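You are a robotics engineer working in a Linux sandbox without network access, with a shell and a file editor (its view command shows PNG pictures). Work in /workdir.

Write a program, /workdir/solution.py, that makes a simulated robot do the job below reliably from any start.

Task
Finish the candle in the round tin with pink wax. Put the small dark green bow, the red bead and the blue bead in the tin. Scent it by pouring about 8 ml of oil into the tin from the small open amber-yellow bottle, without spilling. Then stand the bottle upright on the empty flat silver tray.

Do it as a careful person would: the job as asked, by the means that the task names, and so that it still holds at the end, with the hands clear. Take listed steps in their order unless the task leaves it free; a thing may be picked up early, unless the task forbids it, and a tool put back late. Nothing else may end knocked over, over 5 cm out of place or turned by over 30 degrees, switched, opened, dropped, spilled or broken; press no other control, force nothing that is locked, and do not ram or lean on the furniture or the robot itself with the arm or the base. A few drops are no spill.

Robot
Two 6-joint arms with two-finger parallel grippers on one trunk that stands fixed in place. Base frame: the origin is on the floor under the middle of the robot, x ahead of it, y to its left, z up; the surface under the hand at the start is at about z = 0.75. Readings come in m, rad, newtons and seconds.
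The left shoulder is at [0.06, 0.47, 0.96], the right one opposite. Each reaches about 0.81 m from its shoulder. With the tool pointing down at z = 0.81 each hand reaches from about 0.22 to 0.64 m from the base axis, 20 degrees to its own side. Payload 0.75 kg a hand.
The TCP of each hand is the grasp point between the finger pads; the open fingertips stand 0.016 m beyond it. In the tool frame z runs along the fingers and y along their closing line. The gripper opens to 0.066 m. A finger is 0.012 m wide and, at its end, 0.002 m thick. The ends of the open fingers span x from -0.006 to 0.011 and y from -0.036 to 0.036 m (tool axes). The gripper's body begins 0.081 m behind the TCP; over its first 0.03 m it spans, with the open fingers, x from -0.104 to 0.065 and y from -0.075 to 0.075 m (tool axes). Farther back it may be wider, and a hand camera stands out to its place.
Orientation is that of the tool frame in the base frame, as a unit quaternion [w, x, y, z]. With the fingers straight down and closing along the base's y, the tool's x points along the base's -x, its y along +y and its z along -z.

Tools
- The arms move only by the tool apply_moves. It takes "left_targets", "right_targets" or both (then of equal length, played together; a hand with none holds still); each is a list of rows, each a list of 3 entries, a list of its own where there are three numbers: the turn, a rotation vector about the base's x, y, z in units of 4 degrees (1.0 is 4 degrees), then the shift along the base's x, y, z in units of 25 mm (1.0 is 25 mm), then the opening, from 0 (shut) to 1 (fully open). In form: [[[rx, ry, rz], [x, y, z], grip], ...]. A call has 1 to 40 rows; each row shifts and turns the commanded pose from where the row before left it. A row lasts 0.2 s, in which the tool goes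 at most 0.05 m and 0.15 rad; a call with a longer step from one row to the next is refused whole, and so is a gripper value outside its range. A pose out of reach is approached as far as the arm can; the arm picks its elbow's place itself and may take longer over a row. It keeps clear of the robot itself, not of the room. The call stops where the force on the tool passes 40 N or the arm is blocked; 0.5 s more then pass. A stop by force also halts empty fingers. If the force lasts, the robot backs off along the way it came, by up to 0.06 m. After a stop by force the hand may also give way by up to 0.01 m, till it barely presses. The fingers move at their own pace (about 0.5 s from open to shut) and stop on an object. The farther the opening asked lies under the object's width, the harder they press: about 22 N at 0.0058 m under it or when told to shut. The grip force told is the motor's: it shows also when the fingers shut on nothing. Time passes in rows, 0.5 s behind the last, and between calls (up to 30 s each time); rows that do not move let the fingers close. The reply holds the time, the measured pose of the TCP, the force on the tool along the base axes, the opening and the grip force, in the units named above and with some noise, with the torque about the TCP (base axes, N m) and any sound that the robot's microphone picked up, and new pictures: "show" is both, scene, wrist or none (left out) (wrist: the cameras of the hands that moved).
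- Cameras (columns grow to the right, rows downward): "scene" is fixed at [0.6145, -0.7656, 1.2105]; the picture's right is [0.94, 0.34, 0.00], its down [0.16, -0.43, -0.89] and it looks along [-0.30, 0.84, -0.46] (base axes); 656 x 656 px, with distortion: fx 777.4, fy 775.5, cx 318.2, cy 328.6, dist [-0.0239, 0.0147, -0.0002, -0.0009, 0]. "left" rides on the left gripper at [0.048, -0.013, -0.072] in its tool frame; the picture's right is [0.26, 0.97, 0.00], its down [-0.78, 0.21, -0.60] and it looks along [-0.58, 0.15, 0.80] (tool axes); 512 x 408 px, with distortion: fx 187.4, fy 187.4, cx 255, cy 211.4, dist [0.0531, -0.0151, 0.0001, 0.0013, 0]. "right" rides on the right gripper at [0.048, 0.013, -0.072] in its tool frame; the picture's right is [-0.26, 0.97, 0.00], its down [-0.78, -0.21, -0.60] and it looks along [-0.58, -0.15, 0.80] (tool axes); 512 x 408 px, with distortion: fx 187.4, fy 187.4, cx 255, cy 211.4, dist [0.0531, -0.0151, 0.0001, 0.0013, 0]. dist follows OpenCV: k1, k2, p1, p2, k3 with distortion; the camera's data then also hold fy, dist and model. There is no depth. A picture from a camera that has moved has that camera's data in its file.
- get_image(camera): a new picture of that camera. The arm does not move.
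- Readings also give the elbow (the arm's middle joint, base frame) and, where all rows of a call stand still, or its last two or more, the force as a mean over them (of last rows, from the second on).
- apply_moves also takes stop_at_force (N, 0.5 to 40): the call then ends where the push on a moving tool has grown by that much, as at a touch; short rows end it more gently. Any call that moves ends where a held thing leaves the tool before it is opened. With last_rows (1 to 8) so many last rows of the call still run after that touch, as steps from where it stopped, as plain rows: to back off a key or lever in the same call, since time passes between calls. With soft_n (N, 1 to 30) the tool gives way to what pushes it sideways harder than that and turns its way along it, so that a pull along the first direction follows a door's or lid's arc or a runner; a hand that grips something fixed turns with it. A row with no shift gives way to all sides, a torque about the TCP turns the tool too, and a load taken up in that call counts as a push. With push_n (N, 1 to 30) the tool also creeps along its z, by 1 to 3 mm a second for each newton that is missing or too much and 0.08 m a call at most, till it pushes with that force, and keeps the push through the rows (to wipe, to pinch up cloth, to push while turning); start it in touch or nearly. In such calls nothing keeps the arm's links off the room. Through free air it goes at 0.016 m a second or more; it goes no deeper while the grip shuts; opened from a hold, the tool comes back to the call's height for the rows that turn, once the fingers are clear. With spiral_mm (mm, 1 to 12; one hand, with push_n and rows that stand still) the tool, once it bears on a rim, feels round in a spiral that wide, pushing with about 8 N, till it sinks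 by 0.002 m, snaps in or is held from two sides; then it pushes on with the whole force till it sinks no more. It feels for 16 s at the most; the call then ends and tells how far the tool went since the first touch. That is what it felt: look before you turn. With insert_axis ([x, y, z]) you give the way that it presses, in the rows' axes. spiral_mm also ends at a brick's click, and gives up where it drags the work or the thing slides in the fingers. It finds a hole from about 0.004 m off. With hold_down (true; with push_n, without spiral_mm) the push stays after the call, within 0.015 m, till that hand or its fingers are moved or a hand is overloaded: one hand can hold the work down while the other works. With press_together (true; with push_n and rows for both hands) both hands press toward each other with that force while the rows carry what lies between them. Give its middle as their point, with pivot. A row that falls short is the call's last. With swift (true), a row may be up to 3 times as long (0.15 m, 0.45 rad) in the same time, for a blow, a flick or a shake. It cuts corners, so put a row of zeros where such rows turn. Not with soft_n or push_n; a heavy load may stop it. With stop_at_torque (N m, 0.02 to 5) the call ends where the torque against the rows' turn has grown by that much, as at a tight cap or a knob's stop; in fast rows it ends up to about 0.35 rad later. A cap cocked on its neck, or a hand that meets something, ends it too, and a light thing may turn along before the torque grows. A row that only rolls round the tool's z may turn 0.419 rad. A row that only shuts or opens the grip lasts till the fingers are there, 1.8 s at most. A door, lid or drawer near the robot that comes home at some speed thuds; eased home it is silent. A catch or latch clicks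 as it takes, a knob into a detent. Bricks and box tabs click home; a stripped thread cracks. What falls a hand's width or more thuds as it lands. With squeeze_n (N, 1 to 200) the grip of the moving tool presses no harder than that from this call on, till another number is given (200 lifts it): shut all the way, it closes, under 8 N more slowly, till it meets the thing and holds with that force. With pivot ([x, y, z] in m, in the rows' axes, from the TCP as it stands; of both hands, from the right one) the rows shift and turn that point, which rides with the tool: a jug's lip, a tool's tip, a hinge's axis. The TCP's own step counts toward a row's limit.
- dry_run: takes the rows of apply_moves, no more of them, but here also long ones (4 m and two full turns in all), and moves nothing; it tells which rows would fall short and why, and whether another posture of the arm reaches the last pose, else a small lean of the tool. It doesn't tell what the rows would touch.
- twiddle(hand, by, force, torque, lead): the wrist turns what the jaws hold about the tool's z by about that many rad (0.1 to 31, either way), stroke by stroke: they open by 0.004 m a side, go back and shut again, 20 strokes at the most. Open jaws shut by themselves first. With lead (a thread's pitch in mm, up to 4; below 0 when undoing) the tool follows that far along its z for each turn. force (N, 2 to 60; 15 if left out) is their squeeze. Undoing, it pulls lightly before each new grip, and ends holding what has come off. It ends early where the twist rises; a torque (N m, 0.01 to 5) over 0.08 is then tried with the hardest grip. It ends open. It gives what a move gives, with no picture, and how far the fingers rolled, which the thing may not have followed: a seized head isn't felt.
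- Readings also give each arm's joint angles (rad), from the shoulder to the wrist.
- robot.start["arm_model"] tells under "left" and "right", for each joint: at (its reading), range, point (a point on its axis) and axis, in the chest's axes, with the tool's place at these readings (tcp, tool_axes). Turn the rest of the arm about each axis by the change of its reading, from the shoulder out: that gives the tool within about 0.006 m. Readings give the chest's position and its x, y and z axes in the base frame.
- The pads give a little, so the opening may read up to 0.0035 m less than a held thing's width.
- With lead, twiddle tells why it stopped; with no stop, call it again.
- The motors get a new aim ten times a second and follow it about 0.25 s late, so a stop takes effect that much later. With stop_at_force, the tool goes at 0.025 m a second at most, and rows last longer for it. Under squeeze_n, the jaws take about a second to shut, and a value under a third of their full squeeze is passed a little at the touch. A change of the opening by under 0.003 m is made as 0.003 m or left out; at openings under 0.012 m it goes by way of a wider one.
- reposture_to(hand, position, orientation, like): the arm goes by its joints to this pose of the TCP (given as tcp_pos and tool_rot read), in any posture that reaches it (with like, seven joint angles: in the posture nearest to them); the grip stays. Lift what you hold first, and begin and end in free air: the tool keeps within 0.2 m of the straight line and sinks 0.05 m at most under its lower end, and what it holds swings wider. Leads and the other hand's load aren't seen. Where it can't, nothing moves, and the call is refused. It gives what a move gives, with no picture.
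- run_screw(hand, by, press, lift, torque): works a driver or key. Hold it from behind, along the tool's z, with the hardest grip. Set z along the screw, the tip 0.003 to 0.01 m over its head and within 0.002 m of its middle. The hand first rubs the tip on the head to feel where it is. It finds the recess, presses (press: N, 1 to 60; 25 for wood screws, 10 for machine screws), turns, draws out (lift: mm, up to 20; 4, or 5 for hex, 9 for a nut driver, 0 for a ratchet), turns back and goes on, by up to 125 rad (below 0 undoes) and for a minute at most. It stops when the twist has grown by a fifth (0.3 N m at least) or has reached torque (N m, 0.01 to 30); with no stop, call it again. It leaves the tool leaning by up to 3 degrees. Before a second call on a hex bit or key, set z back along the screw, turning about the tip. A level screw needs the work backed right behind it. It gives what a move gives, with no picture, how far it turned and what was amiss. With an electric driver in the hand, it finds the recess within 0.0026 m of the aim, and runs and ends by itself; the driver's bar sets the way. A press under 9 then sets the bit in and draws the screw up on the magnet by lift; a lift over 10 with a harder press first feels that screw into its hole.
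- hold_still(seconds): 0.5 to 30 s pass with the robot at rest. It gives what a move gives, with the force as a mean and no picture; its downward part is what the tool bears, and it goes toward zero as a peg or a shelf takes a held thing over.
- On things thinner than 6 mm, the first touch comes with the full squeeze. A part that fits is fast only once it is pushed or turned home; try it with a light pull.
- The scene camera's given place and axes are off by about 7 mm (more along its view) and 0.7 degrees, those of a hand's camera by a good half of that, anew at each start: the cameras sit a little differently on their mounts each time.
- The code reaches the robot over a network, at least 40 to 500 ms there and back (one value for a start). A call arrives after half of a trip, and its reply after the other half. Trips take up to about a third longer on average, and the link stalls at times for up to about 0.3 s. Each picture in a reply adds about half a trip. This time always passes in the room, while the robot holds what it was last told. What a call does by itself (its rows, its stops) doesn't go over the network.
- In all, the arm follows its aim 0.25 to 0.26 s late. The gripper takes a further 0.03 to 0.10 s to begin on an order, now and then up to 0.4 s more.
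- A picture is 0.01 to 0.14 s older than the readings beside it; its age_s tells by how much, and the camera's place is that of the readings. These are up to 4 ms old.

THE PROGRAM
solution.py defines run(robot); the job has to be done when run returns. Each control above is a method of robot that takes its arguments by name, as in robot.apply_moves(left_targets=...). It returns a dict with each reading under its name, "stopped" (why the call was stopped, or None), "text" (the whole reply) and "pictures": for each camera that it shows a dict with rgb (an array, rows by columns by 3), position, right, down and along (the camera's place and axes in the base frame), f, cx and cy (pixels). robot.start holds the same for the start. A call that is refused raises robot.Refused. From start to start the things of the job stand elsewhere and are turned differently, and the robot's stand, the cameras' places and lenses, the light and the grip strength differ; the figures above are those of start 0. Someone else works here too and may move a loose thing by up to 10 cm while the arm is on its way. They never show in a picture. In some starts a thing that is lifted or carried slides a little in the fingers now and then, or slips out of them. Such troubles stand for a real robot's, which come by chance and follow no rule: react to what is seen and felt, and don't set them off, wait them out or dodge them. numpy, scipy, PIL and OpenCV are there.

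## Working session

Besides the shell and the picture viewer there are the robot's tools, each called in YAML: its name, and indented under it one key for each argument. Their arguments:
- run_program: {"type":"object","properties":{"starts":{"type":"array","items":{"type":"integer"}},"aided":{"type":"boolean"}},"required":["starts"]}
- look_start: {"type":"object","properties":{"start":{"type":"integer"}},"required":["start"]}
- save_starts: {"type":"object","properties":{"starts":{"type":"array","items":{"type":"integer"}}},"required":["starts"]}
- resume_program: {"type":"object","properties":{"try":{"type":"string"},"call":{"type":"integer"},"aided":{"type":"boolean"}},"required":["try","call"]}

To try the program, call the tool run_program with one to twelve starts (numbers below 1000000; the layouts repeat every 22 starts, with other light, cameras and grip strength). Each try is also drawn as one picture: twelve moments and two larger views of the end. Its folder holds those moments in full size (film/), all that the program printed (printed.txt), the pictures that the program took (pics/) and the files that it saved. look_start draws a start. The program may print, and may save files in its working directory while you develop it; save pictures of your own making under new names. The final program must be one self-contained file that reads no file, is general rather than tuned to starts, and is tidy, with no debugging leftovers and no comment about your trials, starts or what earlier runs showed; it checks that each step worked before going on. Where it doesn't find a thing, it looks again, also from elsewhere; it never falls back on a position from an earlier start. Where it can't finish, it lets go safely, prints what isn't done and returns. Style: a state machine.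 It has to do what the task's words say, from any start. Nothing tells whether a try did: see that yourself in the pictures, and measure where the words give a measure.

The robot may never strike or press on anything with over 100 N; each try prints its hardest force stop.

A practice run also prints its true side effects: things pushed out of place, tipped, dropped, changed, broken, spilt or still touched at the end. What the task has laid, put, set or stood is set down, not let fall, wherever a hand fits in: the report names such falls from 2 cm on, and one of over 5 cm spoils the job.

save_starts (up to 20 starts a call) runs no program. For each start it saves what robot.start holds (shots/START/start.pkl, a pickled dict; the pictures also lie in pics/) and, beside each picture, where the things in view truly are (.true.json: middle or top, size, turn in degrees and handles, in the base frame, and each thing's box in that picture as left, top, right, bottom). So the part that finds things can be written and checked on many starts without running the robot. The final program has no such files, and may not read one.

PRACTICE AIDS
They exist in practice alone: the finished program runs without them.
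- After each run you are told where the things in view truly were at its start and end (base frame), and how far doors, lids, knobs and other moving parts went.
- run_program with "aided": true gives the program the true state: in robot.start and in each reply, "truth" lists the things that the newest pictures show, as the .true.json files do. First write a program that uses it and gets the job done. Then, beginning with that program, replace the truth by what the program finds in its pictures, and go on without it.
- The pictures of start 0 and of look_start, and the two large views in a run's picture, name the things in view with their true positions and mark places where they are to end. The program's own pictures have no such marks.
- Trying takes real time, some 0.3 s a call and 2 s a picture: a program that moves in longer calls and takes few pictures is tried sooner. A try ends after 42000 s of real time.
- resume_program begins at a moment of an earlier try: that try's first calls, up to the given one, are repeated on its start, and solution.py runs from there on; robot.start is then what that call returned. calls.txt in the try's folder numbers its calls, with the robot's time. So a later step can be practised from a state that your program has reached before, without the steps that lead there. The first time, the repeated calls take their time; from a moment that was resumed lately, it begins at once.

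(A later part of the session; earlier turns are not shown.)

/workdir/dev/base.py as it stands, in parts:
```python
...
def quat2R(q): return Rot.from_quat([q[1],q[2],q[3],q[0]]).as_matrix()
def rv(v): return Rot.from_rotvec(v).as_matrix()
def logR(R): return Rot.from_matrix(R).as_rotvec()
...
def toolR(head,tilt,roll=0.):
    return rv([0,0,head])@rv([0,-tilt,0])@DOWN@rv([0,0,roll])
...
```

run_program:
  starts: [0]
  aided: true

```text
start 0: the program ran to its end; ended at 51 s after 42 calls; force stops 0; side effects: none; picture: runs/003_start0/film.png
truly, at the start (base frame, m): green resin bow middle [0.488, -0.269, 0.752], turned -41.0 degrees; candle tin middle [0.537, -0.193, 0.763], turned 66.0 degrees; red glass bead middle [0.297, -0.093, 0.757], turned 19.0 degrees; blue glass bead middle [0.529, -0.322, 0.757], turned 5.0 degrees; yellow fragrance oil bottle middle [0.405, -0.031, 0.783], turned -56.0 degrees; cooling tray middle [0.412, 0.181, 0.756], turned 102.0 degrees; white glass bead middle [0.48, -0.31, 0.757], turned -90.0 degrees; yellow fragrance oil bottle cap middle [0.36, -0.09, 0.757], turned -90.0 degrees; tweezers leaf middle [0.655, -0.399, 0.755], turned to -0.0 degrees (shut 6.0, open 0.0); steel tweezers middle [0.668, -0.408, 0.754], turned 1.0 degrees; hot plate dial middle [0.625, -0.021, 0.778], turned to 0.0 degrees (shut 0.0, open 243.0); steel stirring spoon middle [0.678, 0.011, 0.858], turned 28.0 degrees; steel melting pot middle [0.669, 0.029, 0.85], turned -97.0 degrees; hot plate middle [0.71, 0.016, 0.785], turned -91.0 degrees; blue socket button middle [0.676, 0.242, 0.781], slid to -0.0 (shut 0.0, open 0.003)
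truly, at the end (base frame, m): green resin bow middle [0.488, -0.269, 0.752], turned -41.0 degrees; candle tin middle [0.537, -0.193, 0.763], turned 66.0 degrees; red glass bead middle [0.297, -0.093, 0.757], turned 19.0 degrees; blue glass bead middle [0.529, -0.322, 0.757], turned 5.0 degrees; yellow fragrance oil bottle middle [0.405, -0.031, 0.783], turned -56.0 degrees; cooling tray middle [0.412, 0.181, 0.756], turned 102.0 degrees; white glass bead middle [0.48, -0.31, 0.757], turned -90.0 degrees; yellow fragrance oil bottle cap middle [0.36, -0.09, 0.757], turned -90.0 degrees; hot plate dial middle [0.625, -0.021, 0.778], turned to 0.0 degrees (shut 0.0, open 243.0); silicone heart mould middle [0.806, -0.204, 0.766], turned -86.0 degrees; steel stirring spoon middle [0.678, 0.011, 0.858], turned 28.0 degrees; hot plate middle [0.71, 0.016, 0.785], turned -91.0 degrees; steel melting pot middle [0.669, 0.029, 0.85], turned -97.0 degrees; blue socket button middle [0.676, 0.242, 0.781], slid to -0.0 (shut 0.0, open 0.003)
truly, parts that move: tweezers leaf turns from 6 (shut) to 0 (open) degrees: -0 at the start, -0 to -0 on the way, -0 at the end; hot plate dial turns from 0 (shut) to 243 (open) degrees: 0 at the start, 0 to 0 on the way, 0 at the end; blue socket button slides from 0 (shut) to 3 (open) mm: -0 at the start, -0 to -0 on the way, -0 at the end
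.   -4.7   2.4] w 0.0659 gf 0.1 None
 right t 36.1 cmd [ 0.482 -0.28   0.82 ] err [-3.9 -0.4  2.1] [ 0.8  1.  -0.1] F [-15.9  -6.7   1.8] w 0.0659 gf 0.0 None
 right t 36.9 cmd [ 0.483 -0.28   0.82 ] err [-4.6 -0.3  2.2] [ 0.8  1.  -0.1] F [-14.5  -5.7   1.7] w 0.0659 gf 0.0 None
 right t 37.7 cmd [ 0.484 -0.28   0.82 ] err [-3.7 -0.3  2.6] [ 0.8  1.  -0.1] F [-16.2  -7.    0.9] w 0.0659 gf 0.1 None
 right t 38.5 cmd [ 0.485 -0.28   0.82 ] err [-4.4 -0.1  1.7] [ 0.8  1.  -0.1] F [-15.3  -6.1   1.8] w 0.0659 gf 0.1 None
 right t 39.3 cmd [ 0.486 -0.28   0.82 ] err [-4.2 -0.2  1.9] [ 0.8  1.  -0.1] F [-16.2  -5.9   1.3] w 0.0659 gf 0.1 None
 right t 40.1 cmd [ 0.486 -0.28   0.821] err [-4.  -0.2  1.3] [ 0.8  1.  -0.1] F [-15.9  -6.2   1.3] w 0.0659 gf 0.1 None
 right t 40.9 cmd [ 0.486 -0.28   0.822] err [-4.2 -0.3  0.7] [ 0.7  1.1 -0.1] F [-14.7  -5.8   1.6] w 0.0659 gf 0.1 None
 right t 41.7 cmd [ 0.486 -0.28   0.823] err [-4.4 -0.5 -0.1] [ 0.6  1.4 -0.1] F [-14.7  -5.6   0.1] w 0.0659 gf 0.0 None
 right t 42.6 cmd [ 0.486 -0.28   0.824] err [-3.9 -0.6 -0.7] [ 0.7  1.3 -0.1] F [-10.5  -3.1   0.1] w 0.0659 gf 0.0 None
 right t 43.4 cmd [ 0.486 -0.28   0.825] err [-4.3 -0.8 -1.6] [ 0.5  1.4 -0.1] F [-10.9  -4.3  -1. ] w 0.0659 gf 0.1 None
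 right t 44.2 cmd [ 0.486 -0.28   0.826] err [-4.4 -0.9 -2.5] [ 0.5  1.4 -0.1] F [-7.8 -2.4 -2.1] w 0.0659 gf 0.0 None
 right t 45.0 cmd [ 0.486 -0.28   0.825] err [-4.3 -1.  -1.4] [ 0.5  1.4 -0.1] F [-10.7  -4.5   0.9] w 0.0659 gf 0.0 None
 right t 45.8 cmd [ 0.486 -0.28   0.824] err [-4.1 -1.  -0.3] [ 0.5  1.4 -0.1] F [-10.5  -3.7   2. ] w 0.0659 gf 0.1 None
 right t 46.6 cmd [ 0.486 -0.28   0.823] err [-3.5 -0.7  0.7] [ 0.5  1.3 -0.1] F [-3.4 -0.7  3.1] w 0.0659 gf 0.1 None
 right t 47.4 cmd [ 0.486 -0.28   0.822] err [-2.8 -0.4  1.7] [ 0.7  1.1 -0.1] F [-1.8  0.3  4.5] w 0.0659 gf 0.0 None
 right t 48.2 cmd [ 0.486 -0.28   0.821] err [-2.8 -0.4  2.5] [ 0.7  1.1 -0.1] F [-1.3  0.4  2.9] w 0.0659 gf 0.0 None
 right t 49.0 cmd [ 0.486 -0.28   0.82 ] err [-2.6 -0.3  3.4] [ 0.7  1.1 -0.1] F [-5.2 -2.9  4.3] w 0.0659 gf 0.1 None
 right t 49.8 cmd [ 0.486 -0.28   0.819] err [-2.4 -0.2  3.7] [ 0.8  1.  -0.1] F [-7.2 -3.3  4.1] w 0.0659 gf 0.1 None
 right t 50.6 cmd [ 0.486 -0.28   0.818] err [-1.7 -0.1  3.9] [ 0.8  0.9 -0.1] F [-4.6 -1.6  4.3] w 0.0659 gf 0.0 None
right hand would fall short: row 1 (row 1: joint 2 at its end (1 is at the shoulder); short by 0.156 m and 0.0 rad; no clear posture reaches the last pose from here)
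```

```bash
cd /workdir; ls runs/003_start0 runs/003_start0/pics | head -60; head -90 runs/003_start0/printed.txt | cut -c1-220; head -8 runs/003_start0/calls.txt
```

```text
runs/003_start0:
calls.txt
film
film.png
log.pkl
pics
printed.txt
solution.py

runs/003_start0/pics:
000_left.json
000_left.png
000_right.json
000_right.png
000_scene.json
000_scene.png
001_right.json
001_right.png
004_right.json
004_right.png
005_right.json
005_right.png
007_right.json
007_right.png
008_right.json
008_right.png
009_right.json
009_right.png
012_right.json
012_right.png
014_right.json
014_right.png
017_right.json
017_right.png
019_right.json
019_right.png
022_right.json
022_right.png
025_right.json
025_right.png
/workdir/runs/003_start0 ['Refused', 'start']
 right t 1.0 cmd [ 0.4262 -0.3567  1.0107] err [0.  0.  0.1] [ 0.1 -0.  -0. ] F [-3.7 -2.3 -2.4] w 0.0659 gf 0.0 None
t: 1.0
left_tcp_pos: [0.3498, 0.0542, 1.0045]
left_tool_rot: [-0.004, 0.001, 1.0, 0.005]
left_ft_force: [6.5, -10.2, 5.2]
left_mean force: [6.35, -8.53, 4.64]
left_ft_torque: [0.26, 0.25, 0.02]
left_gripper_width: 0.0659
left_grasp_force: 0.0
left_joint angles: [0.962, 0.562, 0.0, 0.935, 0.002, 1.658, 0.96]
left_elbow: [0.1801, 0.2981, 1.1817]
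right_tcp_pos: [0.4262, -0.3567, 1.0108]
right_tool_rot: [-0.004, 0.0, 1.0, -0.002]
right_ft_force: [-3.7, -2.3, -2.4]
right_mean force: [-3.08, -0.85, -1.8]
right_ft_torque: [0.09, -0.29, 0.0]
right_gripper_width: 0.0659
right_grasp_force: 0.0
right_joint angles: [0.3, 0.098, 0.0, 1.614, -0.002, 1.44, 0.3]
right_elbow: [0.1449, -0.4442, 1.2531]
right joints allow a turn about the tool's z of: [2.618, -3.316]
chest position: [0.0001, -0.0002, 0.96]
chest axes: [[1.0, 0.0, 0.0], [0.0, 1.0, 0.0], [0.0, 0.0, 1.0]]
dict_keys(['stopped', 'text', 't', 'left_tcp_pos', 'left_tool_rot', 'left_ft_force', 'left_mean force', 'left_ft_torque', 'left_gripper_width', 'left_grasp_force', 'left_joint angles', 'left_elbow', 'right_tcp_pos', 'rig
 right t 2.1 cmd [ 0.4262 -0.3567  1.0107] err [0.  0.  0.1] [ 0.1 -0.  -0. ] F [-3.1 -1.7 -2.6] w 0.0659 gf 0.0 None
 right t 3.1 cmd [ 0.4262 -0.3567  1.0107] err [0.1 0.  0.2] [ 0.1 -0.  -0. ] F [-2.5 -0.9 -2.3] w 0.0659 gf 0.1 None
grip right t 4.7 cmd [ 0.4262 -0.3567  1.0107] err [0.1 0.  0.3] [ 0.1 -0.  -0. ] F [-4.1 -1.  -3. ] w 0.0331 gf 0.2 None
grip right t 6.3 cmd [ 0.4262 -0.3567  1.0107] err [0.2 0.  0.4] [ 0.1 -0.  -0. ] F [-4.2 -0.5 -3.1] w 0.0169 gf 0.0 None
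grip right t 8.0 cmd [ 0.4262 -0.3567  1.0107] err [0.2 0.  0.4] [ 0.1 -0.  -0. ] F [-1.3 -0.5  1. ] w 0.0 gf 17.4 None
grip right t 9.9 cmd [ 0.4262 -0.3567  1.0107] err [0.2 0.  0.4] [ 0.1 -0.  -0. ] F [-0.3  0.5  0.2] w 0.0659 gf 0.0 None
 right t 12.1 cmd [ 0.45 -0.25  0.92] err [-3.3 -3.6  1.6] [-0.3  0.2 -0.3] F [-15.3  -7.9  -0.9] w 0.0659 gf 0.0 None
 right t 13.4 cmd [ 0.45 -0.25  0.92] err [-3.  -3.1  1.5] [-0.2  0.1 -0.2] F [-13.1  -8.2  -0.1] w 0.0659 gf 0.0 None
 right t 14.8 cmd [ 0.45 -0.25  0.85] err [ 0.3 -1.5  7.8] [ 0.1 -0.6 -0.3] F [2.7 1.4 5.6] w 0.0659 gf 0.0 None
 right t 16.1 cmd [ 0.45 -0.25  0.85] err [ 0.  -1.5  6.7] [ 0.1 -0.6 -0.3] F [1.5 1.5 5.4] w 0.0659 gf 0.1 None
 right t 17.3 cmd [ 0.48 -0.28  0.82] err [-5.7 -1.3  4.3] [-0.3  0.2 -0.2] F [-14.4  -6.3   3.4] w 0.0659 gf 0.0 None
 right t 18.6 cmd [ 0.48 -0.28  0.82] err [-4.8 -1.4  4.4] [-0.3  0.1 -0.2] F [-12.8  -5.1   3.6] w 0.0659 gf 0.0 None
 right t 20.4 cmd [ 0.48 -0.28  0.82] err [ -5.2  -1.1 -10.9] [-0.3  1.7  0.2] F [14.5  6.9 -7.2] w 0.0659 gf 0.1 None
 right t 21.6 cmd [ 0.48 -0.28  0.82] err [ -5.3  -1.7 -11.2] [-0.3  1.7  0.3] F [14.1  6.8 -6.7] w 0.0659 gf 0.1 None
 right t 23.0 cmd [ 0.48 -0.28  0.82] err [ -4.4   0.  -10.3] [-0.2  1.5  0.8] F [12.5  6.3 -8.7] w 0.0659 gf 0.1 None
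 right t 24.3 cmd [ 0.48 -0.28  0.82] err [-4.6 -0.2 -9.8] [-0.1  1.6  0.5] F [12.8  5.9 -8.5] w 0.0659 gf 0.1 None
 right t 27.3 cmd [ 0.48 -0.28  0.82] err [-4.  -0.4  2.4] [-0.6 -0.6  0.4] F [-15.5  -6.9   1.4] w 0.0659 gf 0.1 None
 right t 28.6 cmd [ 0.48 -0.28  0.82] err [-3.6 -0.1  2.8] [-0.7 -0.4  0.4] F [-13.5  -5.9   2. ] w 0.0659 gf 0.0 None
 right t 33.2 cmd [ 0.48 -0.28  0.82] err [-3.2 -0.6  2. ] [ 0.7  1.1 -0.2] F [-13.2  -5.8   2.2] w 0.0659 gf 0.1 None
 right t 34.5 cmd [ 0.48 -0.28  0.82] err [-2.9 -0.6  2.1] [ 0.8  1.  -0.2] F [-12.8  -4.5   2.3] w 0.0659 gf 0.0 None
t: 33.2
left_tcp_pos: [0.3495, 0.0547, 1.0041]
left_tool_rot: [-0.003, 0.001, 1.0, 0.005]
left_ft_force: [1.2, -1.2, 0.1]
left_ft_torque: [-0.01, 0.04, 0.0]
left_gripper_width: 0.0659
left_grasp_force: 0.1
left_joint angles: [0.962, 0.56, 0.0, 0.941, 0.0, 1.655, 0.96]
left_elbow: [0.18, 0.298, 1.1828]
right_tcp_pos: [0.4768, -0.2806, 0.822]
right_tool_rot: [-0.003, -0.68, 0.733, 0.011]
right_ft_force: [-13.2, -5.8, 2.2]
right_ft_torque: [0.11, -0.1, -0.05]
right_gripper_width: 0.0659
right_grasp_force: 0.1
right_joint angles: [0.417, 0.552, 0.0, 1.592, 0.023, 1.011, -1.091]
right_elbow: [0.25, -0.386, 1.1842]
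right joints allow a turn about the tool's z of: [4.014, -1.92]
chest position: [0.0001, -0.0002, 0.96]
chest axes: [[1.0, 0.0, 0.0], [0.0, 1.0, 0.0], [0.0, 0.0, 1.0]]
 right t 35.3 cmd [ 0.481 -0.28   0.82 ] err [-3.8 -0.6  2.1] [ 0.8  1.  -0.2] F [-11.   -4.7   2.4] w 0.0659 gf 0.1 None
 right t 36.1 cmd [ 0.482 -0.28   0.82 ] err [-3.9 -0.4  2.1] [ 0.8  1.  -0.1] F [-15.9  -6.7   1.8] w 0.0659 gf 0.0 None
 right t 36.9 cmd [ 0.483 -0.28   0.82 ] err [-4.6 -0.3  2.2] [ 0.8  1.  -0.1] F [-14.5  -5.7   1.7] w 0.0659 gf 0.0 None
 right t 37.7 cmd [ 0.484 -0.28   0.82 ] err [-3.7 -0.3  2.6] [ 0.8  1.  -0.1] F [-16.2  -7.    0.9] w 0.0659 gf 0.1 None
 right t 38.5 cmd [ 0.485 -0.28   0.82 ] err [-4.4 -0.1  1.7] [ 0.8  1.  -0.1] F [-15.3  -6.1   1.8] w 0.0659 gf 0.1 None
 right t 39.3 cmd [ 0.486 -0.28   0.82 ] err [-4.2 -0.2  1.9] [ 0.8  1.  -0.1] F [-16.2  -5.9   1.3] w 0.0659 gf 0.1 None
 right t 40.1 cmd [ 0.486 -0.28   0.821] err [-4.  -0.2  1.3] [ 0.8  1.  -0.1] F [-15.9  -6.2   1.3] w 0.0659 gf 0.1 None
 right t 40.9 cmd [ 0.486 -0.28   0.822] err [-4.2 -0.3  0.7] [ 0.7  1.1 -0.1] F [-14.7  -5.8   1.6] w 0.0659 gf 0.1 None
 right t 41.7 cmd [ 0.486 -0.28   0.823] err [-4.4 -0.5 -0.1] [ 0.6  1.4 -0.1] F [-14.7  -5.6   0.1] w 0.0659 gf 0.0 None
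 right t 42.6 cmd [ 0.486 -0.28   0.824] err [-3.9 -0.6 -0.7] [ 0.7  1.3 -0.1] F [-10.5  -3.1   0.1] w 0.0659 gf 0.0 None
 right t 43.4 cmd [ 0.486 -0.28   0.825] err [-4.3 -0.8 -1.6] [ 0.5  1.4 -0.1] F [-10.9  -4.3  -1. ] w 0.0659 gf 0.1 None
 right t 44.2 cmd [ 0.486 -0.28   0.826] err [-4.4 -0.9 -2.5] [ 0.5  1.4 -0.1] F [-7.8 -2.4 -2.1] w 0.0659 gf 0.0 None
 right t 45.0 cmd [ 0.486 -0.28   0.825] err [-4.3 -1.  -1.4] [ 0.5  1.4 -0.1] F [-10.7  -4.5   0.9] w 0.0659 gf 0.0 None
 right t 45.8 cmd [ 0.486 -0.28   0.824] err [-4.1 -1.  -0.3] [ 0.5  1.4 -0.1] F [-10.5  -3.7   2. ] w 0.0659 gf 0.1 None
 right t 46.6 cmd [ 0.486 -0.28   0.823] err [-3.5 -0.7  0.7] [ 0.5  1.3 -0.1] F [-3.4 -0.7  3.1] w 0.0659 gf 0.1 None
 right t 47.4 cmd [ 0.486 -0.28   0.822] err [-2.8 -0.4  1.7] [ 0.7  1.1 -0.1] F [-1.8  0.3  4.5] w 0.0659 gf 0.0 None
 right t 48.2 cmd [ 0.486 -0.28   0.821] err [-2.8 -0.4  2.5] [ 0.7  1.1 -0.1] F [-1.3  0.4  2.9] w 0.0659 gf 0.0 None
 right t 49.0 cmd [ 0.486 -0.28   0.82 ] err [-2.6 -0.3  3.4] [ 0.7  1.1 -0.1] F [-5.2 -2.9  4.3] w 0.0659 gf 0.1 None
 right t 49.8 cmd [ 0.486 -0.28   0.819] err [-2.4 -0.2  3.7] [ 0.8  1.  -0.1] F [-7.2 -3.3  4.1] w 0.0659 gf 0.1 None
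 right t 50.6 cmd [ 0.486 -0.28   0.818] err [-1.7 -0.1  3.9] [ 0.8  0.9 -0.1] F [-4.6 -1.6  4.3] w 0.0659 gf 0.0 None
right hand would fall short: row 1 (row 1: joint 2 at its end (1 is at the shoulder); short by 0.156 m and 0.0 rad; no clear posture reaches the last pose from here)
1 1.0 s apply_moves
2 2.1 s apply_moves
3 3.1 s apply_moves
4 4.7 s apply_moves
5 6.3 s apply_moves
6 8.0 s apply_moves
7 9.9 s apply_moves
8 12.1 s apply_moves
```

```bash
cd /workdir; cat > dev/kin.py <<'E'
from base import *
J=[0,1,3,4,5,6]
class Kin:
    def __init__(s,start,side):
        m=start['arm_model'][side]
        s.chest=np.array(start['chest position']);
        s.at=np.array(m['at'])[J];s.rng=np.array(m['range'])[J];s.pt=np.array(m['point'])[J]+s.chest;s.ax=np.array(m['axis'])[J];s.ax/=np.linalg.norm(s.ax,axis=1)[:,None]
        s.tcp=np.array(m['tcp'])+s.chest;s.Rt=Rot.from_matrix(np.array(m['tool_axes']).T).as_matrix()
    def fk(s,q,full=False):
        R=np.eye(3);t=np.zeros(3);P=[];A=[]
        for i in range(6):
            P.append(R@s.pt[i]+t);A.append(R@s.ax[i])
            r=rv(s.ax[i]*(q[i]-s.at[i]));t=t+R@(s.pt[i]-r@s.pt[i]);R=R@r
        p=R@s.tcp+t
        return (p,R@s.Rt,np.array(P),np.array(A)) if full else (p,R@s.Rt)
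    def ik(s,p,R,q):
        q=np.array(q,float)
        for _ in range(30):
            p0,R0,P,A=s.fk(q,True)
            e=np.r_[p-p0,logR(R@R0.T)]
            if np.linalg.norm(e)<1e-6:break
            Jm=np.vstack([np.cross(A,p0-P).T,A.T]);q+=np.linalg.solve(Jm.T@Jm+1e-6*np.eye(6),Jm.T@e)
        return q
E
cat > dev/an1.py <<'E'
import sys;sys.path.insert(0,'dev')
from kin import *
np.set_printoptions(precision=1,suppress=True,linewidth=170)
st=pickle.load(open('shots/0/start.pkl','rb'));K=Kin(st,'right')
p,R,P,A=K.fk(np.zeros(6),True)
with np.printoptions(precision=4):print(p,R,P,A,sep='\n')
for l in pickle.load(open('runs/003_start0/log.pkl','rb')):
    r=l['r'];q=np.array(r['right_joint angles'])[J];p,R=K.fk(q)
    qc=K.ik(l['cp'],l['cR'],q)
    print((p-r['right_tcp_pos'])*1e3,np.degrees(logR(R@quat2R(r['right_tool_rot']).T)),q.round(3)*1e3,(qc-q)*1e3)
E
python3 dev/an1.py; python3 -c "
import cv2,numpy as np,glob
f=sorted(glob.glob('runs/003_start0/pics/*_right.png'))[1:]
ims=[cv2.imread(x) for x in f]
cv2.imwrite('viz/a.png',np.vstack([np.hstack(ims[i:i+3]) for i in range(0,12,3)]))"
```

```text
[ 0.1196 -0.4702  1.7597]
[[ 1.     -0.0008 -0.0008]
 [ 0.0008  1.     -0.0001]
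 [ 0.0008  0.0001  1.    ]]
[[ 0.0601 -0.4702  0.912 ]
 [ 0.0601 -0.4702  0.96  ]
 [ 0.1197 -0.4702  1.26  ]
 [ 0.1197 -0.4702  1.4601]
 [ 0.1197 -0.4702  1.56  ]
 [ 0.1198 -0.4702  1.6647]]
[[ 0.      0.      1.    ]
 [ 0.0001  1.      0.    ]
 [ 0.0001  1.      0.    ]
 [-0.      0.0001  1.    ]
 [ 0.      1.     -0.    ]
 [ 0.     -0.0001  1.    ]]
[ 0.5 -0.5 -0. ] [-0.1  0.  -0. ] [ 300.   98. 1614.   -2. 1440.  300.] [ 2.4 -1.2  1.9 -1.2 -0.9  1.9]
[ 0.5 -0.5 -0. ] [-0.1  0.  -0. ] [ 300.   98. 1614.   -2. 1440.  300.] [ 2.4 -1.2  1.9 -1.2 -0.9  1.9]
[ 0.4 -0.5 -0.1] [-0.1  0.  -0. ] [ 300.   98. 1614.   -2. 1440.  300.] [ 2.4 -1.2  1.9 -1.2 -0.9  1.9]
[ 0.4 -0.5 -0.2] [-0.1  0.  -0. ] [ 300.   98. 1614.   -2. 1440.  300.] [ 2.4 -1.2  1.9 -1.2 -0.9  1.9]
[ 0.6 -0.5 -0. ] [-0. -0. -0.] [ 300.   98. 1613.   -2. 1440.  300.] [ 2.4 -1.2  2.9 -1.2 -0.9  1.9]
[ 0.6 -0.5 -0. ] [-0. -0. -0.] [ 300.   98. 1613.   -2. 1440.  300.] [ 2.4 -1.2  2.9 -1.2 -0.9  1.9]
[ 0.6 -0.5 -0. ] [-0. -0. -0.] [ 300.   98. 1613.   -2. 1440.  300.] [ 2.4 -1.2  2.9 -1.2 -0.9  1.9]
[ 0.2 -0.2  0.1] [ 0.1 -0.1  0.1] [ 511.  358. 1548.   -2. 1241.  515.] [  3.1  13.4 -15.2   2.4  -3.   -1.9]
[ 0.8 -0.5 -0.1] [-0.  -0.1 -0.1] [ 511.  360. 1546.   -3. 1239.  517.] [  3.1  11.4 -13.2   3.4  -1.   -3.9]
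[-0.  -0.6 -0.4] [-0.  0.  0.] [ 511.  449. 1635.   -3. 1049.  517.] [ 3.1 19.7 -5.4  3.4 -5.  -4. ]
[-0.1 -0.8 -0.3] [-0.   0.1  0. ] [ 511.  450. 1637.   -3. 1047.  517.] [ 3.1 18.7 -7.4  3.4 -3.  -4. ]
[0.4 0.1 0.5] [ 0.1 -0.2  0. ] [ 429.  536. 1609.   -3. 1000.  433.] [ -3.7  21.9 -20.8   3.4  -3.9  -8.8]
[0.1 0.  0. ] [ 0.1 -0.   0.1] [ 428.  538. 1607.   -3. 1000.  431.] [ -2.7  19.9 -18.8   3.4  -3.9  -6.8]
[ 0.1 -0.1 -0.3] [-0.1  0.   0.1] [ 414.  445. 1873.   59.  557. -136.] [  0.4 -22.8  -1.6 -10.7  -6.7  12.1]
[-0.2 -0.4 -0.2] [-0.1 -0.  -0.1] [ 412.  443. 1878.   61.  552. -140.] [  2.4 -20.8  -6.6 -12.7  -1.7  16.1]
[-0.2  0.4  0.4] [-0.  -0.1 -0.1] [ 400.  382. 2108.  712.  106. -799.] [  1.1 -20.4  -0.6 -74.8 -12.1  81.2]
[ 0.1 -0.3  0.4] [-0.  -0.1 -0. ] [ 398.  380. 2110.  721.  105. -805.] [  3.1 -18.4  -2.6 -83.8 -11.1  87.2]
[ 0.4 -0.4  0.2] [-0.  0. -0.] [ 433.  541. 1609.  -16.  988.  934.] [ -7.7  16.9 -20.6  16.7   7.8 -10. ]
[ 0.5 -0.5  0.1] [ 0. -0. -0.] [ 433.  543. 1604.  -16.  993.  934.] [ -7.7  14.9 -15.6  16.7   2.8 -10. ]
[-0.1 -0.7 -0.2] [ 0.1  0.  -0.1] [  417.   552.  1592.    23.  1011. -1091.] [  8.5   5.9  -3.8 -23.9 -15.2  16. ]
[ 0.1 -0.5 -0.2] [ 0.   0.1 -0. ] [  417.   553.  1590.    23.  1011. -1093.] [  8.5   4.9  -1.8 -23.9 -15.2  18. ]
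[ 0.  -0.5 -0.2] [ 0.   0.1 -0. ] [  417.   553.  1590.    23.  1011. -1093.] [  7.6   7.5  -6.4 -23.9 -13.1  17.1]
[ 0.5 -0.4  0.1] [-0.  -0.1  0. ] [  417.   555.  1585.    21.  1012. -1094.] [  6.7   8.   -6.1 -21.9 -12.   17.2]
[ 0.9 -0.2  0.5] [ 0.  -0.2  0. ] [  417.   555.  1583.    21.  1012. -1094.] [  5.8  10.6  -8.8 -21.9  -9.8  16.3]
[ 0.  -0.8  0. ] [-0. -0.  0.] [  415.   559.  1576.    21.  1018. -1096.] [  6.9   9.1  -6.5 -21.9 -13.7  17.4]
[ 0.  -0.8  0.1] [-0.1  0.   0. ] [  415.   562.  1574.    21.  1018. -1096.] [  6.    8.7  -9.2 -21.9 -11.5  16.6]
[ 0.1 -0.7 -0.3] [-0.  -0.   0.1] [  414.   565.  1569.    21.  1019. -1098.] [  6.2   8.3  -8.9 -21.9 -10.4  17.7]
[ 0.1 -0.6  0.1] [-0.1  0.   0.1] [  414.   565.  1566.    21.  1023. -1098.] [  6.2   6.5  -6.6 -21.9 -11.9  17.7]
[ 0.5 -0.4  0.2] [-0.  -0.   0.1] [  414.   565.  1564.    21.  1026. -1098.] [  6.2   4.7  -5.3 -21.9 -12.5  17.7]
[-0.1 -0.5  0. ] [-0.  -0.   0.1] [  414.   565.  1564.    21.  1030. -1098.] [  6.2   3.   -6.  -21.9 -14.   17.7]
[0.5 0.1 0.6] [-0.  -0.1  0.1] [  414.   565.  1560.    21.  1031. -1098.] [  6.2   1.2  -2.7 -21.9 -12.6  17.7]
[ 0.2 -0.   0.5] [ 0.  -0.1  0.1] [  414.   565.  1560.    21.  1035. -1098.] [  6.2  -0.5  -3.4 -21.8 -14.1  17.7]
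[-0.1 -0.1  0.5] [-0.   0.   0.1] [  414.   565.  1560.    21.  1037. -1098.] [  6.2  -2.3  -4.1 -21.8 -13.6  17.7]
[0.2 0.2 0.6] [ 0.  -0.   0.1] [  414.   565.  1559.    21.  1037. -1098.] [  6.2  -0.5  -2.4 -21.8 -16.1  17.7]
[-0.   0.2  0.5] [ 0.  -0.   0.1] [  414.   565.  1559.    21.  1037. -1098.] [  6.2   1.2  -1.7 -21.9 -18.6  17.7]
[0.1 0.2 0.5] [ 0.1 -0.1  0.1] [  414.   565.  1559.    21.  1033. -1098.] [  6.2   3.   -1.  -21.9 -17.   17.7]
[-0.3 -0.  -0.4] [-0.   0.1  0.1] [  414.   567.  1559.    21.  1030. -1098.] [  6.2   2.7  -0.3 -21.9 -16.5  17.7]
[-0.3 -0.  -0.2] [-0.   0.1  0.1] [  414.   567.  1559.    21.  1030. -1098.] [  6.2   4.5   0.4 -21.9 -18.9  17.7]
[-0.1  0.  -0.1] [ 0.  -0.1  0.1] [  414.   567.  1559.    21.  1028. -1098.] [  6.2   6.3   1.1 -21.9 -19.4  17.7]
[0.  0.1 0.5] [-0.  -0.1  0.1] [  414.   567.  1559.    21.  1026. -1098.] [  6.2   8.1   1.7 -21.9 -19.8  17.7]
[-0.2  0.2 -0.5] [0.  0.  0.1] [  414.   571.  1559.    21.  1021. -1098.] [  6.2   5.9   2.4 -21.9 -17.3  17.7]
```

View /workdir/viz/a.png

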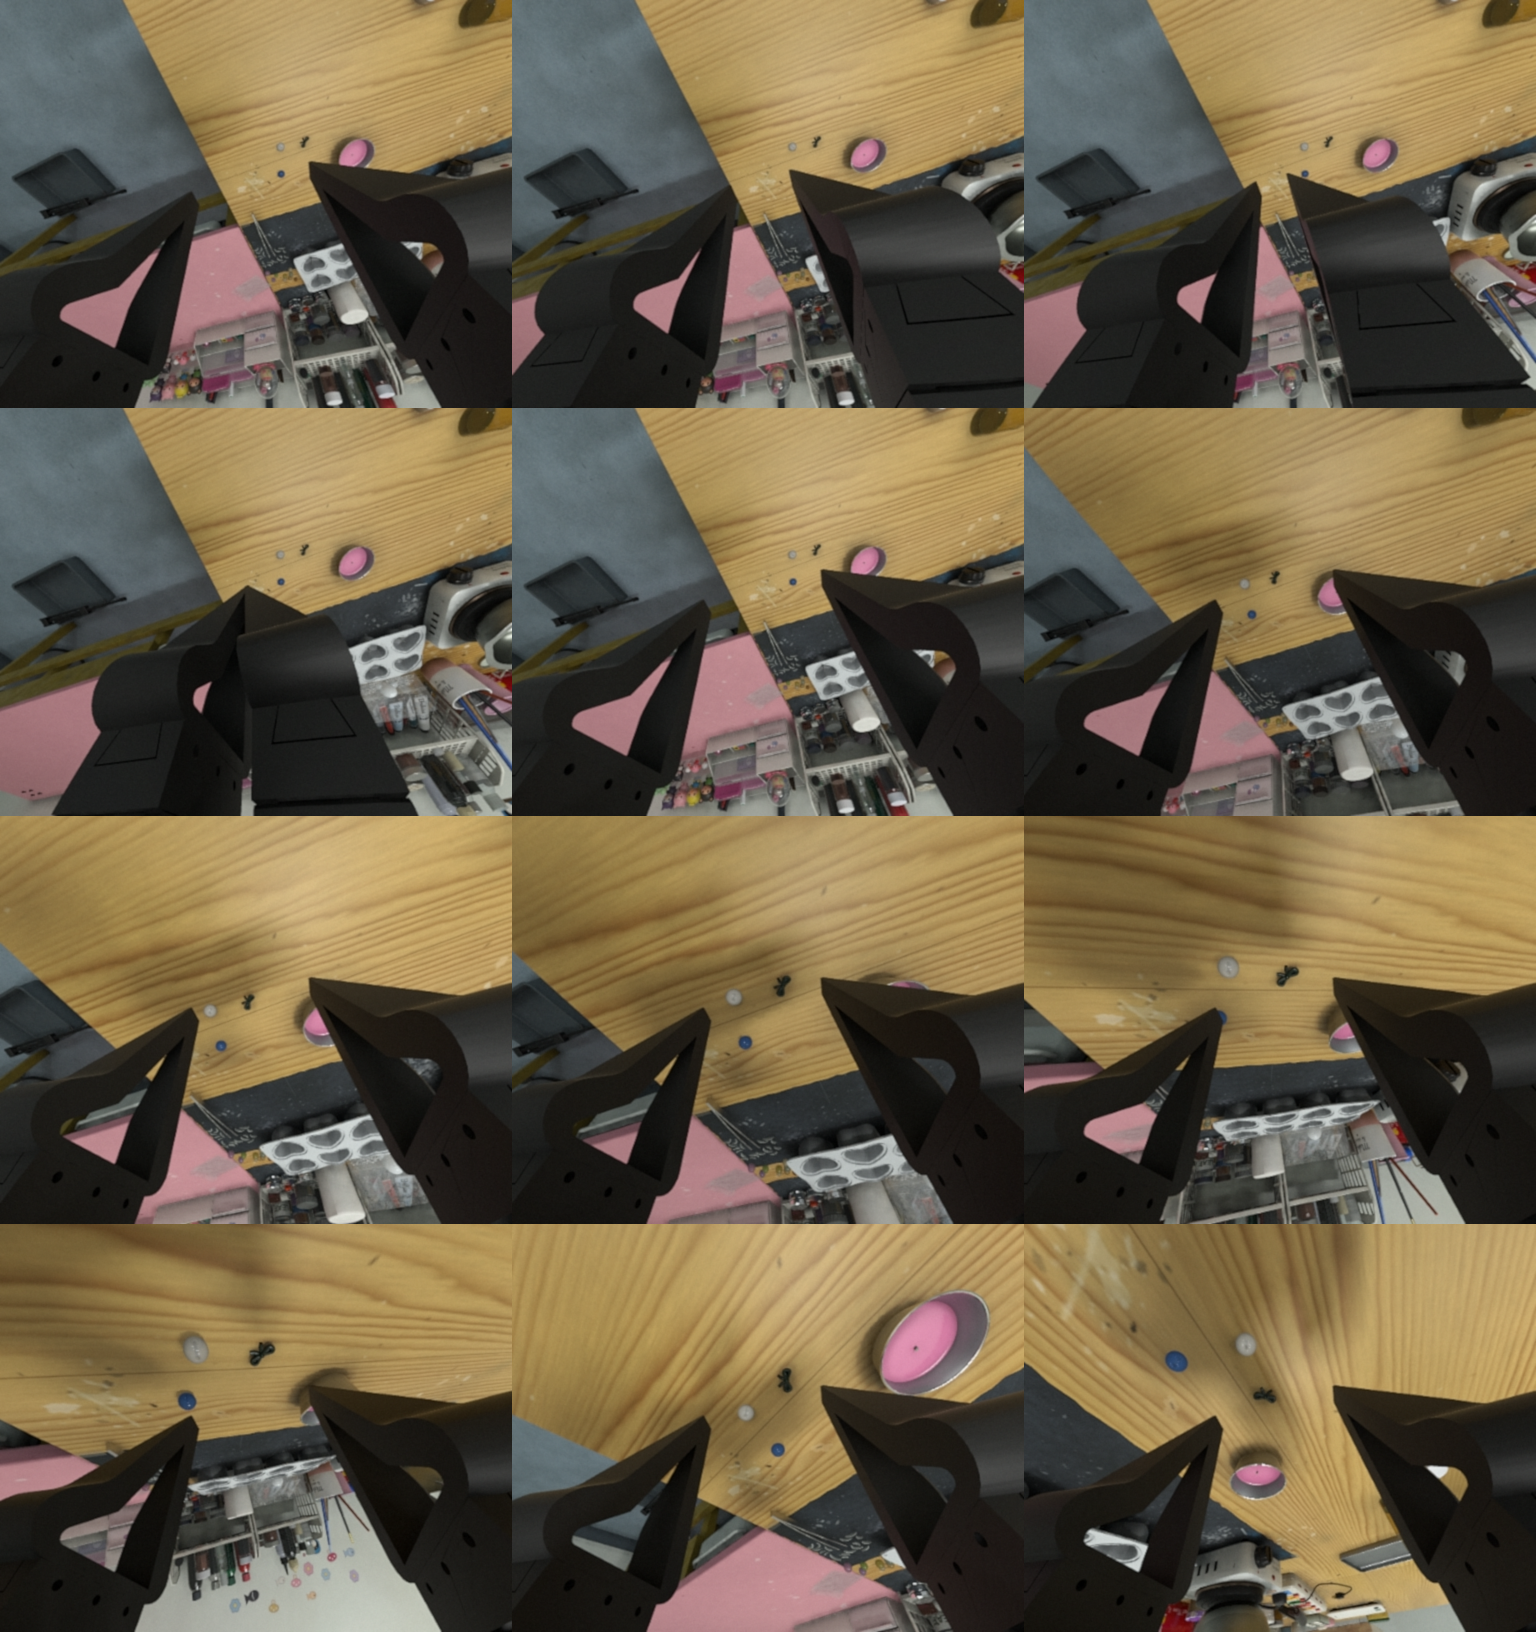

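```bash
cd /workdir; cat > solution.py <<'E'
import sys,os
sys.path.insert(0,'/workdir/dev')
from kin import *
def run(robot):
    log=[]
    A=Arm(robot,'right',log);K=Kin(robot.start,'right')
    rng=np.random.default_rng(1)
    q=A.q[J]
    A.go(hold=1,show='both')
    n=0
    while n<48:
        p=np.array([rng.uniform(.33,.52),rng.uniform(-.33,-.14),rng.uniform(.87,.93)])
        head=math.atan2(p[1]+.47,p[0]-.06)+rng.uniform(-.3,.3)
        R=toolR(head,rng.uniform(-.1,.75),rng.uniform(-1.5,1.5) if n%2 else rng.uniform(-.3,.3))
        qq=K.ik(p,R,[.5,.4,1.6,0,1.,0])
        if np.linalg.norm(K.fk(qq)[0]-p)>1e-3 or qq[4]<.3 or qq[1]>1.15 or qq[2]<.3 or abs(qq[3])>1.2 or abs(qq[5])>2.5: continue
        A.go(p,R,show='both' if n%6==0 else 'wrist',v=0.03,w=0.14);n+=1
        if n%4==0:
            A.go(p+rng.uniform(-.015,.015,3),R,show='wrist')
    pickle.dump(log,open('log.pkl','wb'))
E
```

```text
(no output)
```

run_program:
  starts: [0,22]
  aided: true

```text
start 0: the program ran to its end; ended at 116 s after 61 calls; force stops 0; side effects: none; picture: runs/004_start0/film.png
truly, at the start (base frame, m): green resin bow middle [0.488, -0.269, 0.752], turned -41.0 degrees; candle tin middle [0.537, -0.193, 0.763], turned 66.0 degrees; red glass bead middle [0.297, -0.093, 0.757], turned 19.0 degrees; blue glass bead middle [0.529, -0.322, 0.757], turned 5.0 degrees; yellow fragrance oil bottle middle [0.405, -0.031, 0.783], turned -56.0 degrees; cooling tray middle [0.412, 0.181, 0.756], turned 102.0 degrees; white glass bead middle [0.48, -0.31, 0.757], turned -90.0 degrees; yellow fragrance oil bottle cap middle [0.36, -0.09, 0.757], turned -90.0 degrees; tweezers leaf middle [0.655, -0.399, 0.755], turned to -0.0 degrees (shut 6.0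, open 0.0); steel tweezers middle [0.668, -0.408, 0.754], turned 1.0 degrees; hot plate dial middle [0.625, -0.021, 0.778], turned to 0.0 degrees (shut 0.0, open 243.0); steel stirring spoon middle [0.678, 0.011, 0.858], turned 28.0 degrees; steel melting pot middle [0.669, 0.029, 0.85], turned -97.0 degrees; hot plate middle [0.71, 0.016, 0.785], turned -91.0 degrees; blue socket button middle [0.676, 0.242, 0.781], slid to -0.0 (shut 0.0, open 0.003)
truly, at the end (base frame, m): green resin bow middle [0.488, -0.269, 0.752], turned -41.0 degrees; candle tin middle [0.537, -0.193, 0.763], turned 66.0 degrees; red glass bead middle [0.297, -0.093, 0.757], turned 19.0 degrees; blue glass bead middle [0.529, -0.322, 0.757], turned 5.0 degrees; yellow fragrance oil bottle middle [0.405, -0.031, 0.783], turned -56.0 degrees; cooling tray middle [0.412, 0.181, 0.756], turned 102.0 degrees; white glass bead middle [0.48, -0.31, 0.757], turned -90.0 degrees; tweezers leaf middle [0.655, -0.399, 0.755], turned to -0.0 degrees (shut 6.0, open 0.0); steel tweezers middle [0.668, -0.408, 0.754], turned 1.0 degrees; yellow fragrance oil bottle cap middle [0.36, -0.09, 0.757], turned -90.0 degrees; hot plate dial middle [0.625, -0.021, 0.778], turned to 0.0 degrees (shut 0.0, open 243.0); silicone heart mould middle [0.806, -0.204, 0.766], turned -86.0 degrees; pink glass bead middle [0.794, -0.433, 0.757], turned -50.0 degrees; steel stirring spoon middle [0.678, 0.011, 0.858], turned 28.0 degrees; grey glass bead middle [0.824, -0.374, 0.756], turned -90.0 degrees; green glass bead middle [0.813, -0.413, 0.756], turned -10.0 degrees
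truly, parts that move: tweezers leaf turns from 6 (shut) to 0 (open) degrees: -0 at the start, -0 to -0 on the way, -0 at the end; hot plate dial turns from 0 (shut) to 243 (open) degrees: 0 at the start, 0 to 0 on the way, 0 at the end; blue socket button slides from 0 (shut) to 3 (open) mm: -0 at the start, -0 to -0 on the way, -0 at the end
  -6.5   1.3] w 0.0659 gf 0.1 None
 right t 78.2 cmd [ 0.3524 -0.2615  0.8756] err [ 0.1 -3.7 -2.1] [ 0.5  0.9 -0.7] F [11.1  7.8 -4.4] w 0.0659 gf 0.2 None
 right t 80.7 cmd [ 0.3848 -0.3114  0.9145] err [-0.8 -1.3 -3.1] [-0.2  2.5  0.4] F [12.4  7.9 -2.8] w 0.0659 gf 0.0 None
 right t 83.3 cmd [ 0.4116 -0.1998  0.8794] err [-1.5 -5.2  2.2] [ 0.7 -0.1  0. ] F [-13.4 -11.   -0.9] w 0.0659 gf 0.2 None
 right t 86.1 cmd [ 0.3711 -0.2512  0.8978] err [-0.9 -1.6 -5.1] [-0.8  2.5 -0.3] F [13.3  9.3 -2.8] w 0.0659 gf 0.0 None
 right t 87.2 cmd [ 0.3809 -0.2644  0.8856] err [-0.  -1.9  4.5] [0.  1.4 0.2] F [3.2 3.7 3.9] w 0.0659 gf 0.0 None
 right t 90.6 cmd [ 0.513  -0.1869  0.8903] err [-2.6 -6.2  1.1] [ 0.3 -0.1  0. ] F [-15.7 -11.2  -1.4] w 0.0659 gf 0.1 None
 right t 93.6 cmd [ 0.4961 -0.2504  0.8749] err [ -3.   -2.4 -12.9] [-0.2  3.1  0.3] F [16.   7.5 -5.8] w 0.0659 gf 0.2 None
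 right t 95.6 cmd [ 0.3515 -0.2415  0.8755] err [-0.9 -4.5 -3.7] [0.2 1.2 0.2] F [12.4  8.1 -5. ] w 0.0659 gf 0.1 None
 right t 97.5 cmd [ 0.4834 -0.1805  0.9249] err [-3.7 -4.4  1.8] [0.7 1.3 0.3] F [-13.3  -7.2  -1.7] w 0.0659 gf 0.1 None
 right t 98.5 cmd [ 0.4691 -0.1935  0.9389] err [  0.7  -1.2 -11.5] [-0.2  2.4  0.5] F [14.   9.8 -3.6] w 0.0659 gf 0.0 None
 right t 100.6 cmd [ 0.4527 -0.1501  0.891 ] err [-0.3 -6.8  1.4] [0.5 0.3 0.2] F [-15.2 -13.4  -1.7] w 0.0659 gf 0.0 None
 right t 102.3 cmd [ 0.3827 -0.2254  0.9034] err [-2.  -1.4 -6.8] [-0.5  1.   0.5] F [12.   9.9 -2.7] w 0.0659 gf 0.0 None
 right t 104.0 cmd [ 0.5137 -0.243   0.9202] err [-3.5 -2.5  2.2] [ 0.5 -0.5  0.5] F [-16.4  -8.1  -2.8] w 0.0659 gf 0.0 None
 right t 105.4 cmd [ 0.4479 -0.2825  0.894 ] err [-0.7 -1.5 -6.8] [-0.4  1.3  0.1] F [13.2  7.  -4.2] w 0.0659 gf 0.1 None
 right t 106.4 cmd [ 0.4348 -0.2959  0.8853] err [-1.5 -1.5 -6. ] [0.2 1.2 0.2] F [14.4  6.1 -3.8] w 0.0659 gf 0.1 None
 right t 108.3 cmd [ 0.3562 -0.1431  0.8702] err [ 0.6 -7.8  3.3] [ 0.6 -0.3  0. ] F [-11.6 -11.7   0.4] w 0.0659 gf 0.0 None
 right t 110.9 cmd [ 0.3388 -0.317   0.8748] err [-1.4 -0.3 -1.3] [-1.   0.6 -0.1] F [11.8  8.6 -3.9] w 0.0659 gf 0.1 None
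 right t 113.2 cmd [ 0.3808 -0.2762  0.9195] err [-1.5 -4.9  2.9] [ 1.  -0.1 -0.8] F [-11.3  -8.   -1.9] w 0.0659 gf 0.0 None
 right t 114.7 cmd [ 0.4879 -0.2962  0.9076] err [-3.9 -2.1  1.6] [ 0.1 -0.1  0.5] F [-15.5  -4.5  -0.8] w 0.0659 gf 0.1 None
 right t 115.5 cmd [ 0.4886 -0.2968  0.9089] err [-2.8 -2.1  0.4] [ 0.1 -0.3  0.3] F [-13.9  -4.9  -1.3] w 0.0659 gf 0.0 None

start 22: the program ran to its end; ended at 132 s after 61 calls; force stops 0; side effects: none; picture: runs/004_start22/film.png
truly, at the start (base frame, m): green resin bow middle [0.488, -0.269, 0.752], turned -41.0 degrees; candle tin middle [0.537, -0.193, 0.763], turned 66.0 degrees; red glass bead middle [0.297, -0.093, 0.757], turned 19.0 degrees; blue glass bead middle [0.529, -0.322, 0.757], turned 5.0 degrees; yellow fragrance oil bottle middle [0.405, -0.031, 0.783], turned -56.0 degrees; cooling tray middle [0.412, 0.181, 0.756], turned 102.0 degrees; yellow fragrance oil bottle cap middle [0.36, -0.09, 0.757], turned -90.0 degrees; white glass bead middle [0.48, -0.31, 0.757], turned -90.0 degrees; hot plate dial middle [0.625, -0.021, 0.778], turned to 0.0 degrees (shut 0.0, open 243.0); tweezers leaf middle [0.655, -0.399, 0.755], turned to -0.0 degrees (shut 6.0, open 0.0); steel stirring spoon middle [0.678, 0.011, 0.858], turned 28.0 degrees; steel tweezers middle [0.668, -0.408, 0.754], turned 1.0 degrees; steel melting pot middle [0.669, 0.029, 0.85], turned -97.0 degrees; hot plate middle [0.71, 0.016, 0.785], turned -91.0 degrees; blue socket button middle [0.676, 0.242, 0.781], slid to -0.0 (shut 0.0, open 0.003); hot plate plug middle [0.712, 0.22, 0.791], turned -95.0 degrees
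truly, at the end (base frame, m): green resin bow middle [0.488, -0.269, 0.752], turned -41.0 degrees; candle tin middle [0.537, -0.193, 0.763], turned 66.0 degrees; red glass bead middle [0.297, -0.093, 0.757], turned 19.0 degrees; blue glass bead middle [0.529, -0.322, 0.757], turned 5.0 degrees; yellow fragrance oil bottle middle [0.405, -0.031, 0.783], turned -56.0 degrees; cooling tray middle [0.412, 0.181, 0.756], turned 102.0 degrees; white glass bead middle [0.48, -0.31, 0.757], turned -90.0 degrees; yellow fragrance oil bottle cap middle [0.36, -0.09, 0.757], turned -90.0 degrees; tweezers leaf middle [0.655, -0.399, 0.755], turned to -0.0 degrees (shut 6.0, open 0.0); steel tweezers middle [0.668, -0.408, 0.754], turned 1.0 degrees; hot plate dial middle [0.625, -0.021, 0.778], turned to 0.0 degrees (shut 0.0, open 243.0); steel stirring spoon middle [0.678, 0.011, 0.858], turned 28.0 degrees; cream glass bead middle [0.806, -0.371, 0.755], turned 10.0 degrees; silicone heart mould middle [0.806, -0.204, 0.766], turned -86.0 degrees; pink glass bead middle [0.794, -0.433, 0.757], turned -50.0 degrees; steel melting pot middle [0.669, 0.029, 0.85], turned -97.0 degrees
truly, parts that move: hot plate dial turns from 0 (shut) to 243 (open) degrees: 0 at the start, 0 to 0 on the way, 0 at the end; tweezers leaf turns from 6 (shut) to 0 (open) degrees: -0 at the start, -0 to -0 on the way, -0 at the end; blue socket button slides from 0 (shut) to 3 (open) mm: -0 at the start, -0 to -0 on the way, -0 at the end
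0.1] F [-11.4  -6.    2.1] w 0.066 gf 0.1 None
 right t 89.5 cmd [ 0.3524 -0.2615  0.8756] err [ 1.2 -4.6 -1.2] [ 0.3  0.7 -0.2] F [11.1  6.3 -4.6] w 0.066 gf 0.1 None
 right t 92.2 cmd [ 0.3848 -0.3114  0.9145] err [-1.7 -1.  -3.8] [-0.2  2.5  0.4] F [12.2  6.5 -2.4] w 0.066 gf 0.0 None
 right t 95.0 cmd [ 0.4116 -0.1998  0.8794] err [-3.  -5.6  4.7] [ 0.4 -0.2  0.1] F [-12.4 -10.7  -1. ] w 0.066 gf 0.0 None
 right t 98.1 cmd [ 0.3711 -0.2512  0.8978] err [-1.4 -1.3 -4.2] [-0.8  2.6  0.1] F [12.8  9.  -3.2] w 0.066 gf 0.0 None
 right t 99.4 cmd [ 0.3809 -0.2644  0.8856] err [-1.5 -1.5  4.9] [-0.1  1.6  0.2] F [6.7 4.7 2.7] w 0.066 gf 0.1 None
 right t 103.1 cmd [ 0.513  -0.1869  0.8903] err [-4.7 -6.7  0.9] [ 0.3 -0.   0.4] F [-15.4 -11.5  -1.1] w 0.066 gf 0.0 None
 right t 106.5 cmd [ 0.4961 -0.2504  0.8749] err [ -3.   -1.9 -12.1] [-0.4  3.1  0.5] F [16.2  7.8 -4.8] w 0.066 gf 0.1 None
 right t 108.8 cmd [ 0.3515 -0.2415  0.8755] err [-0.5 -2.9 -2. ] [-0.1  1.5  0.4] F [13.   7.8 -4.5] w 0.066 gf 0.1 None
 right t 110.9 cmd [ 0.4834 -0.1805  0.9249] err [-3.8 -4.6  0.6] [0.5 1.3 0.4] F [-13.6  -7.2  -1.1] w 0.066 gf 0.0 None
 right t 112.2 cmd [ 0.4691 -0.1935  0.9389] err [ -0.2  -1.3 -12.9] [-0.3  2.4  0.5] F [12.8  9.3 -3.4] w 0.066 gf 0.0 None
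 right t 114.5 cmd [ 0.4527 -0.1501  0.891 ] err [-1.  -5.2  2.2] [0.4 0.4 0.1] F [-16.  -12.9  -1.1] w 0.066 gf 0.1 None
 right t 116.5 cmd [ 0.3827 -0.2254  0.9034] err [-2.4 -0.1 -5. ] [-0.4  1.1  0.6] F [12.6  9.4 -3. ] w 0.066 gf 0.1 None
 right t 118.4 cmd [ 0.5137 -0.243   0.9202] err [-4.3 -0.7  5.1] [ 0.4 -0.1  0.2] F [-16.2  -7.9  -3.4] w 0.066 gf 0.1 None
 right t 120.1 cmd [ 0.4479 -0.2825  0.894 ] err [-2.1 -3.6 -5.6] [-0.1  1.6  0.2] F [14.   6.2 -3. ] w 0.066 gf 0.0 None
 right t 121.4 cmd [ 0.4348 -0.2959  0.8853] err [-1.7 -3.4 -5. ] [0.1 1.3 0.3] F [14.6  6.2 -4.2] w 0.066 gf 0.1 None
 right t 123.6 cmd [ 0.3562 -0.1431  0.8702] err [-0.5 -6.7  1.7] [ 0.5 -0.1 -0.1] F [-11.1 -11.8  -0.4] w 0.066 gf 0.0 None
 right t 126.6 cmd [ 0.3388 -0.317   0.8748] err [-2.3 -1.2 -2.1] [-0.8  0.6  0.1] F [11.2  9.  -3.4] w 0.066 gf 0.0 None
 right t 129.1 cmd [ 0.3808 -0.2762  0.9195] err [-2.4 -5.8  5. ] [ 0.8 -0.3 -0.7] F [-11.6  -7.4  -2.7] w 0.066 gf 0.0 None
 right t 130.8 cmd [ 0.4879 -0.2962  0.9076] err [-6.4 -3.   3.3] [0.3 0.1 0.4] F [-13.6  -5.   -0.1] w 0.066 gf 0.1 None
 right t 131.9 cmd [ 0.4886 -0.2968  0.9089] err [-4.5 -2.2  3. ] [ 0.4 -0.3  0.3] F [-15.9  -6.2  -0.6] w 0.066 gf 0.1 None
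```

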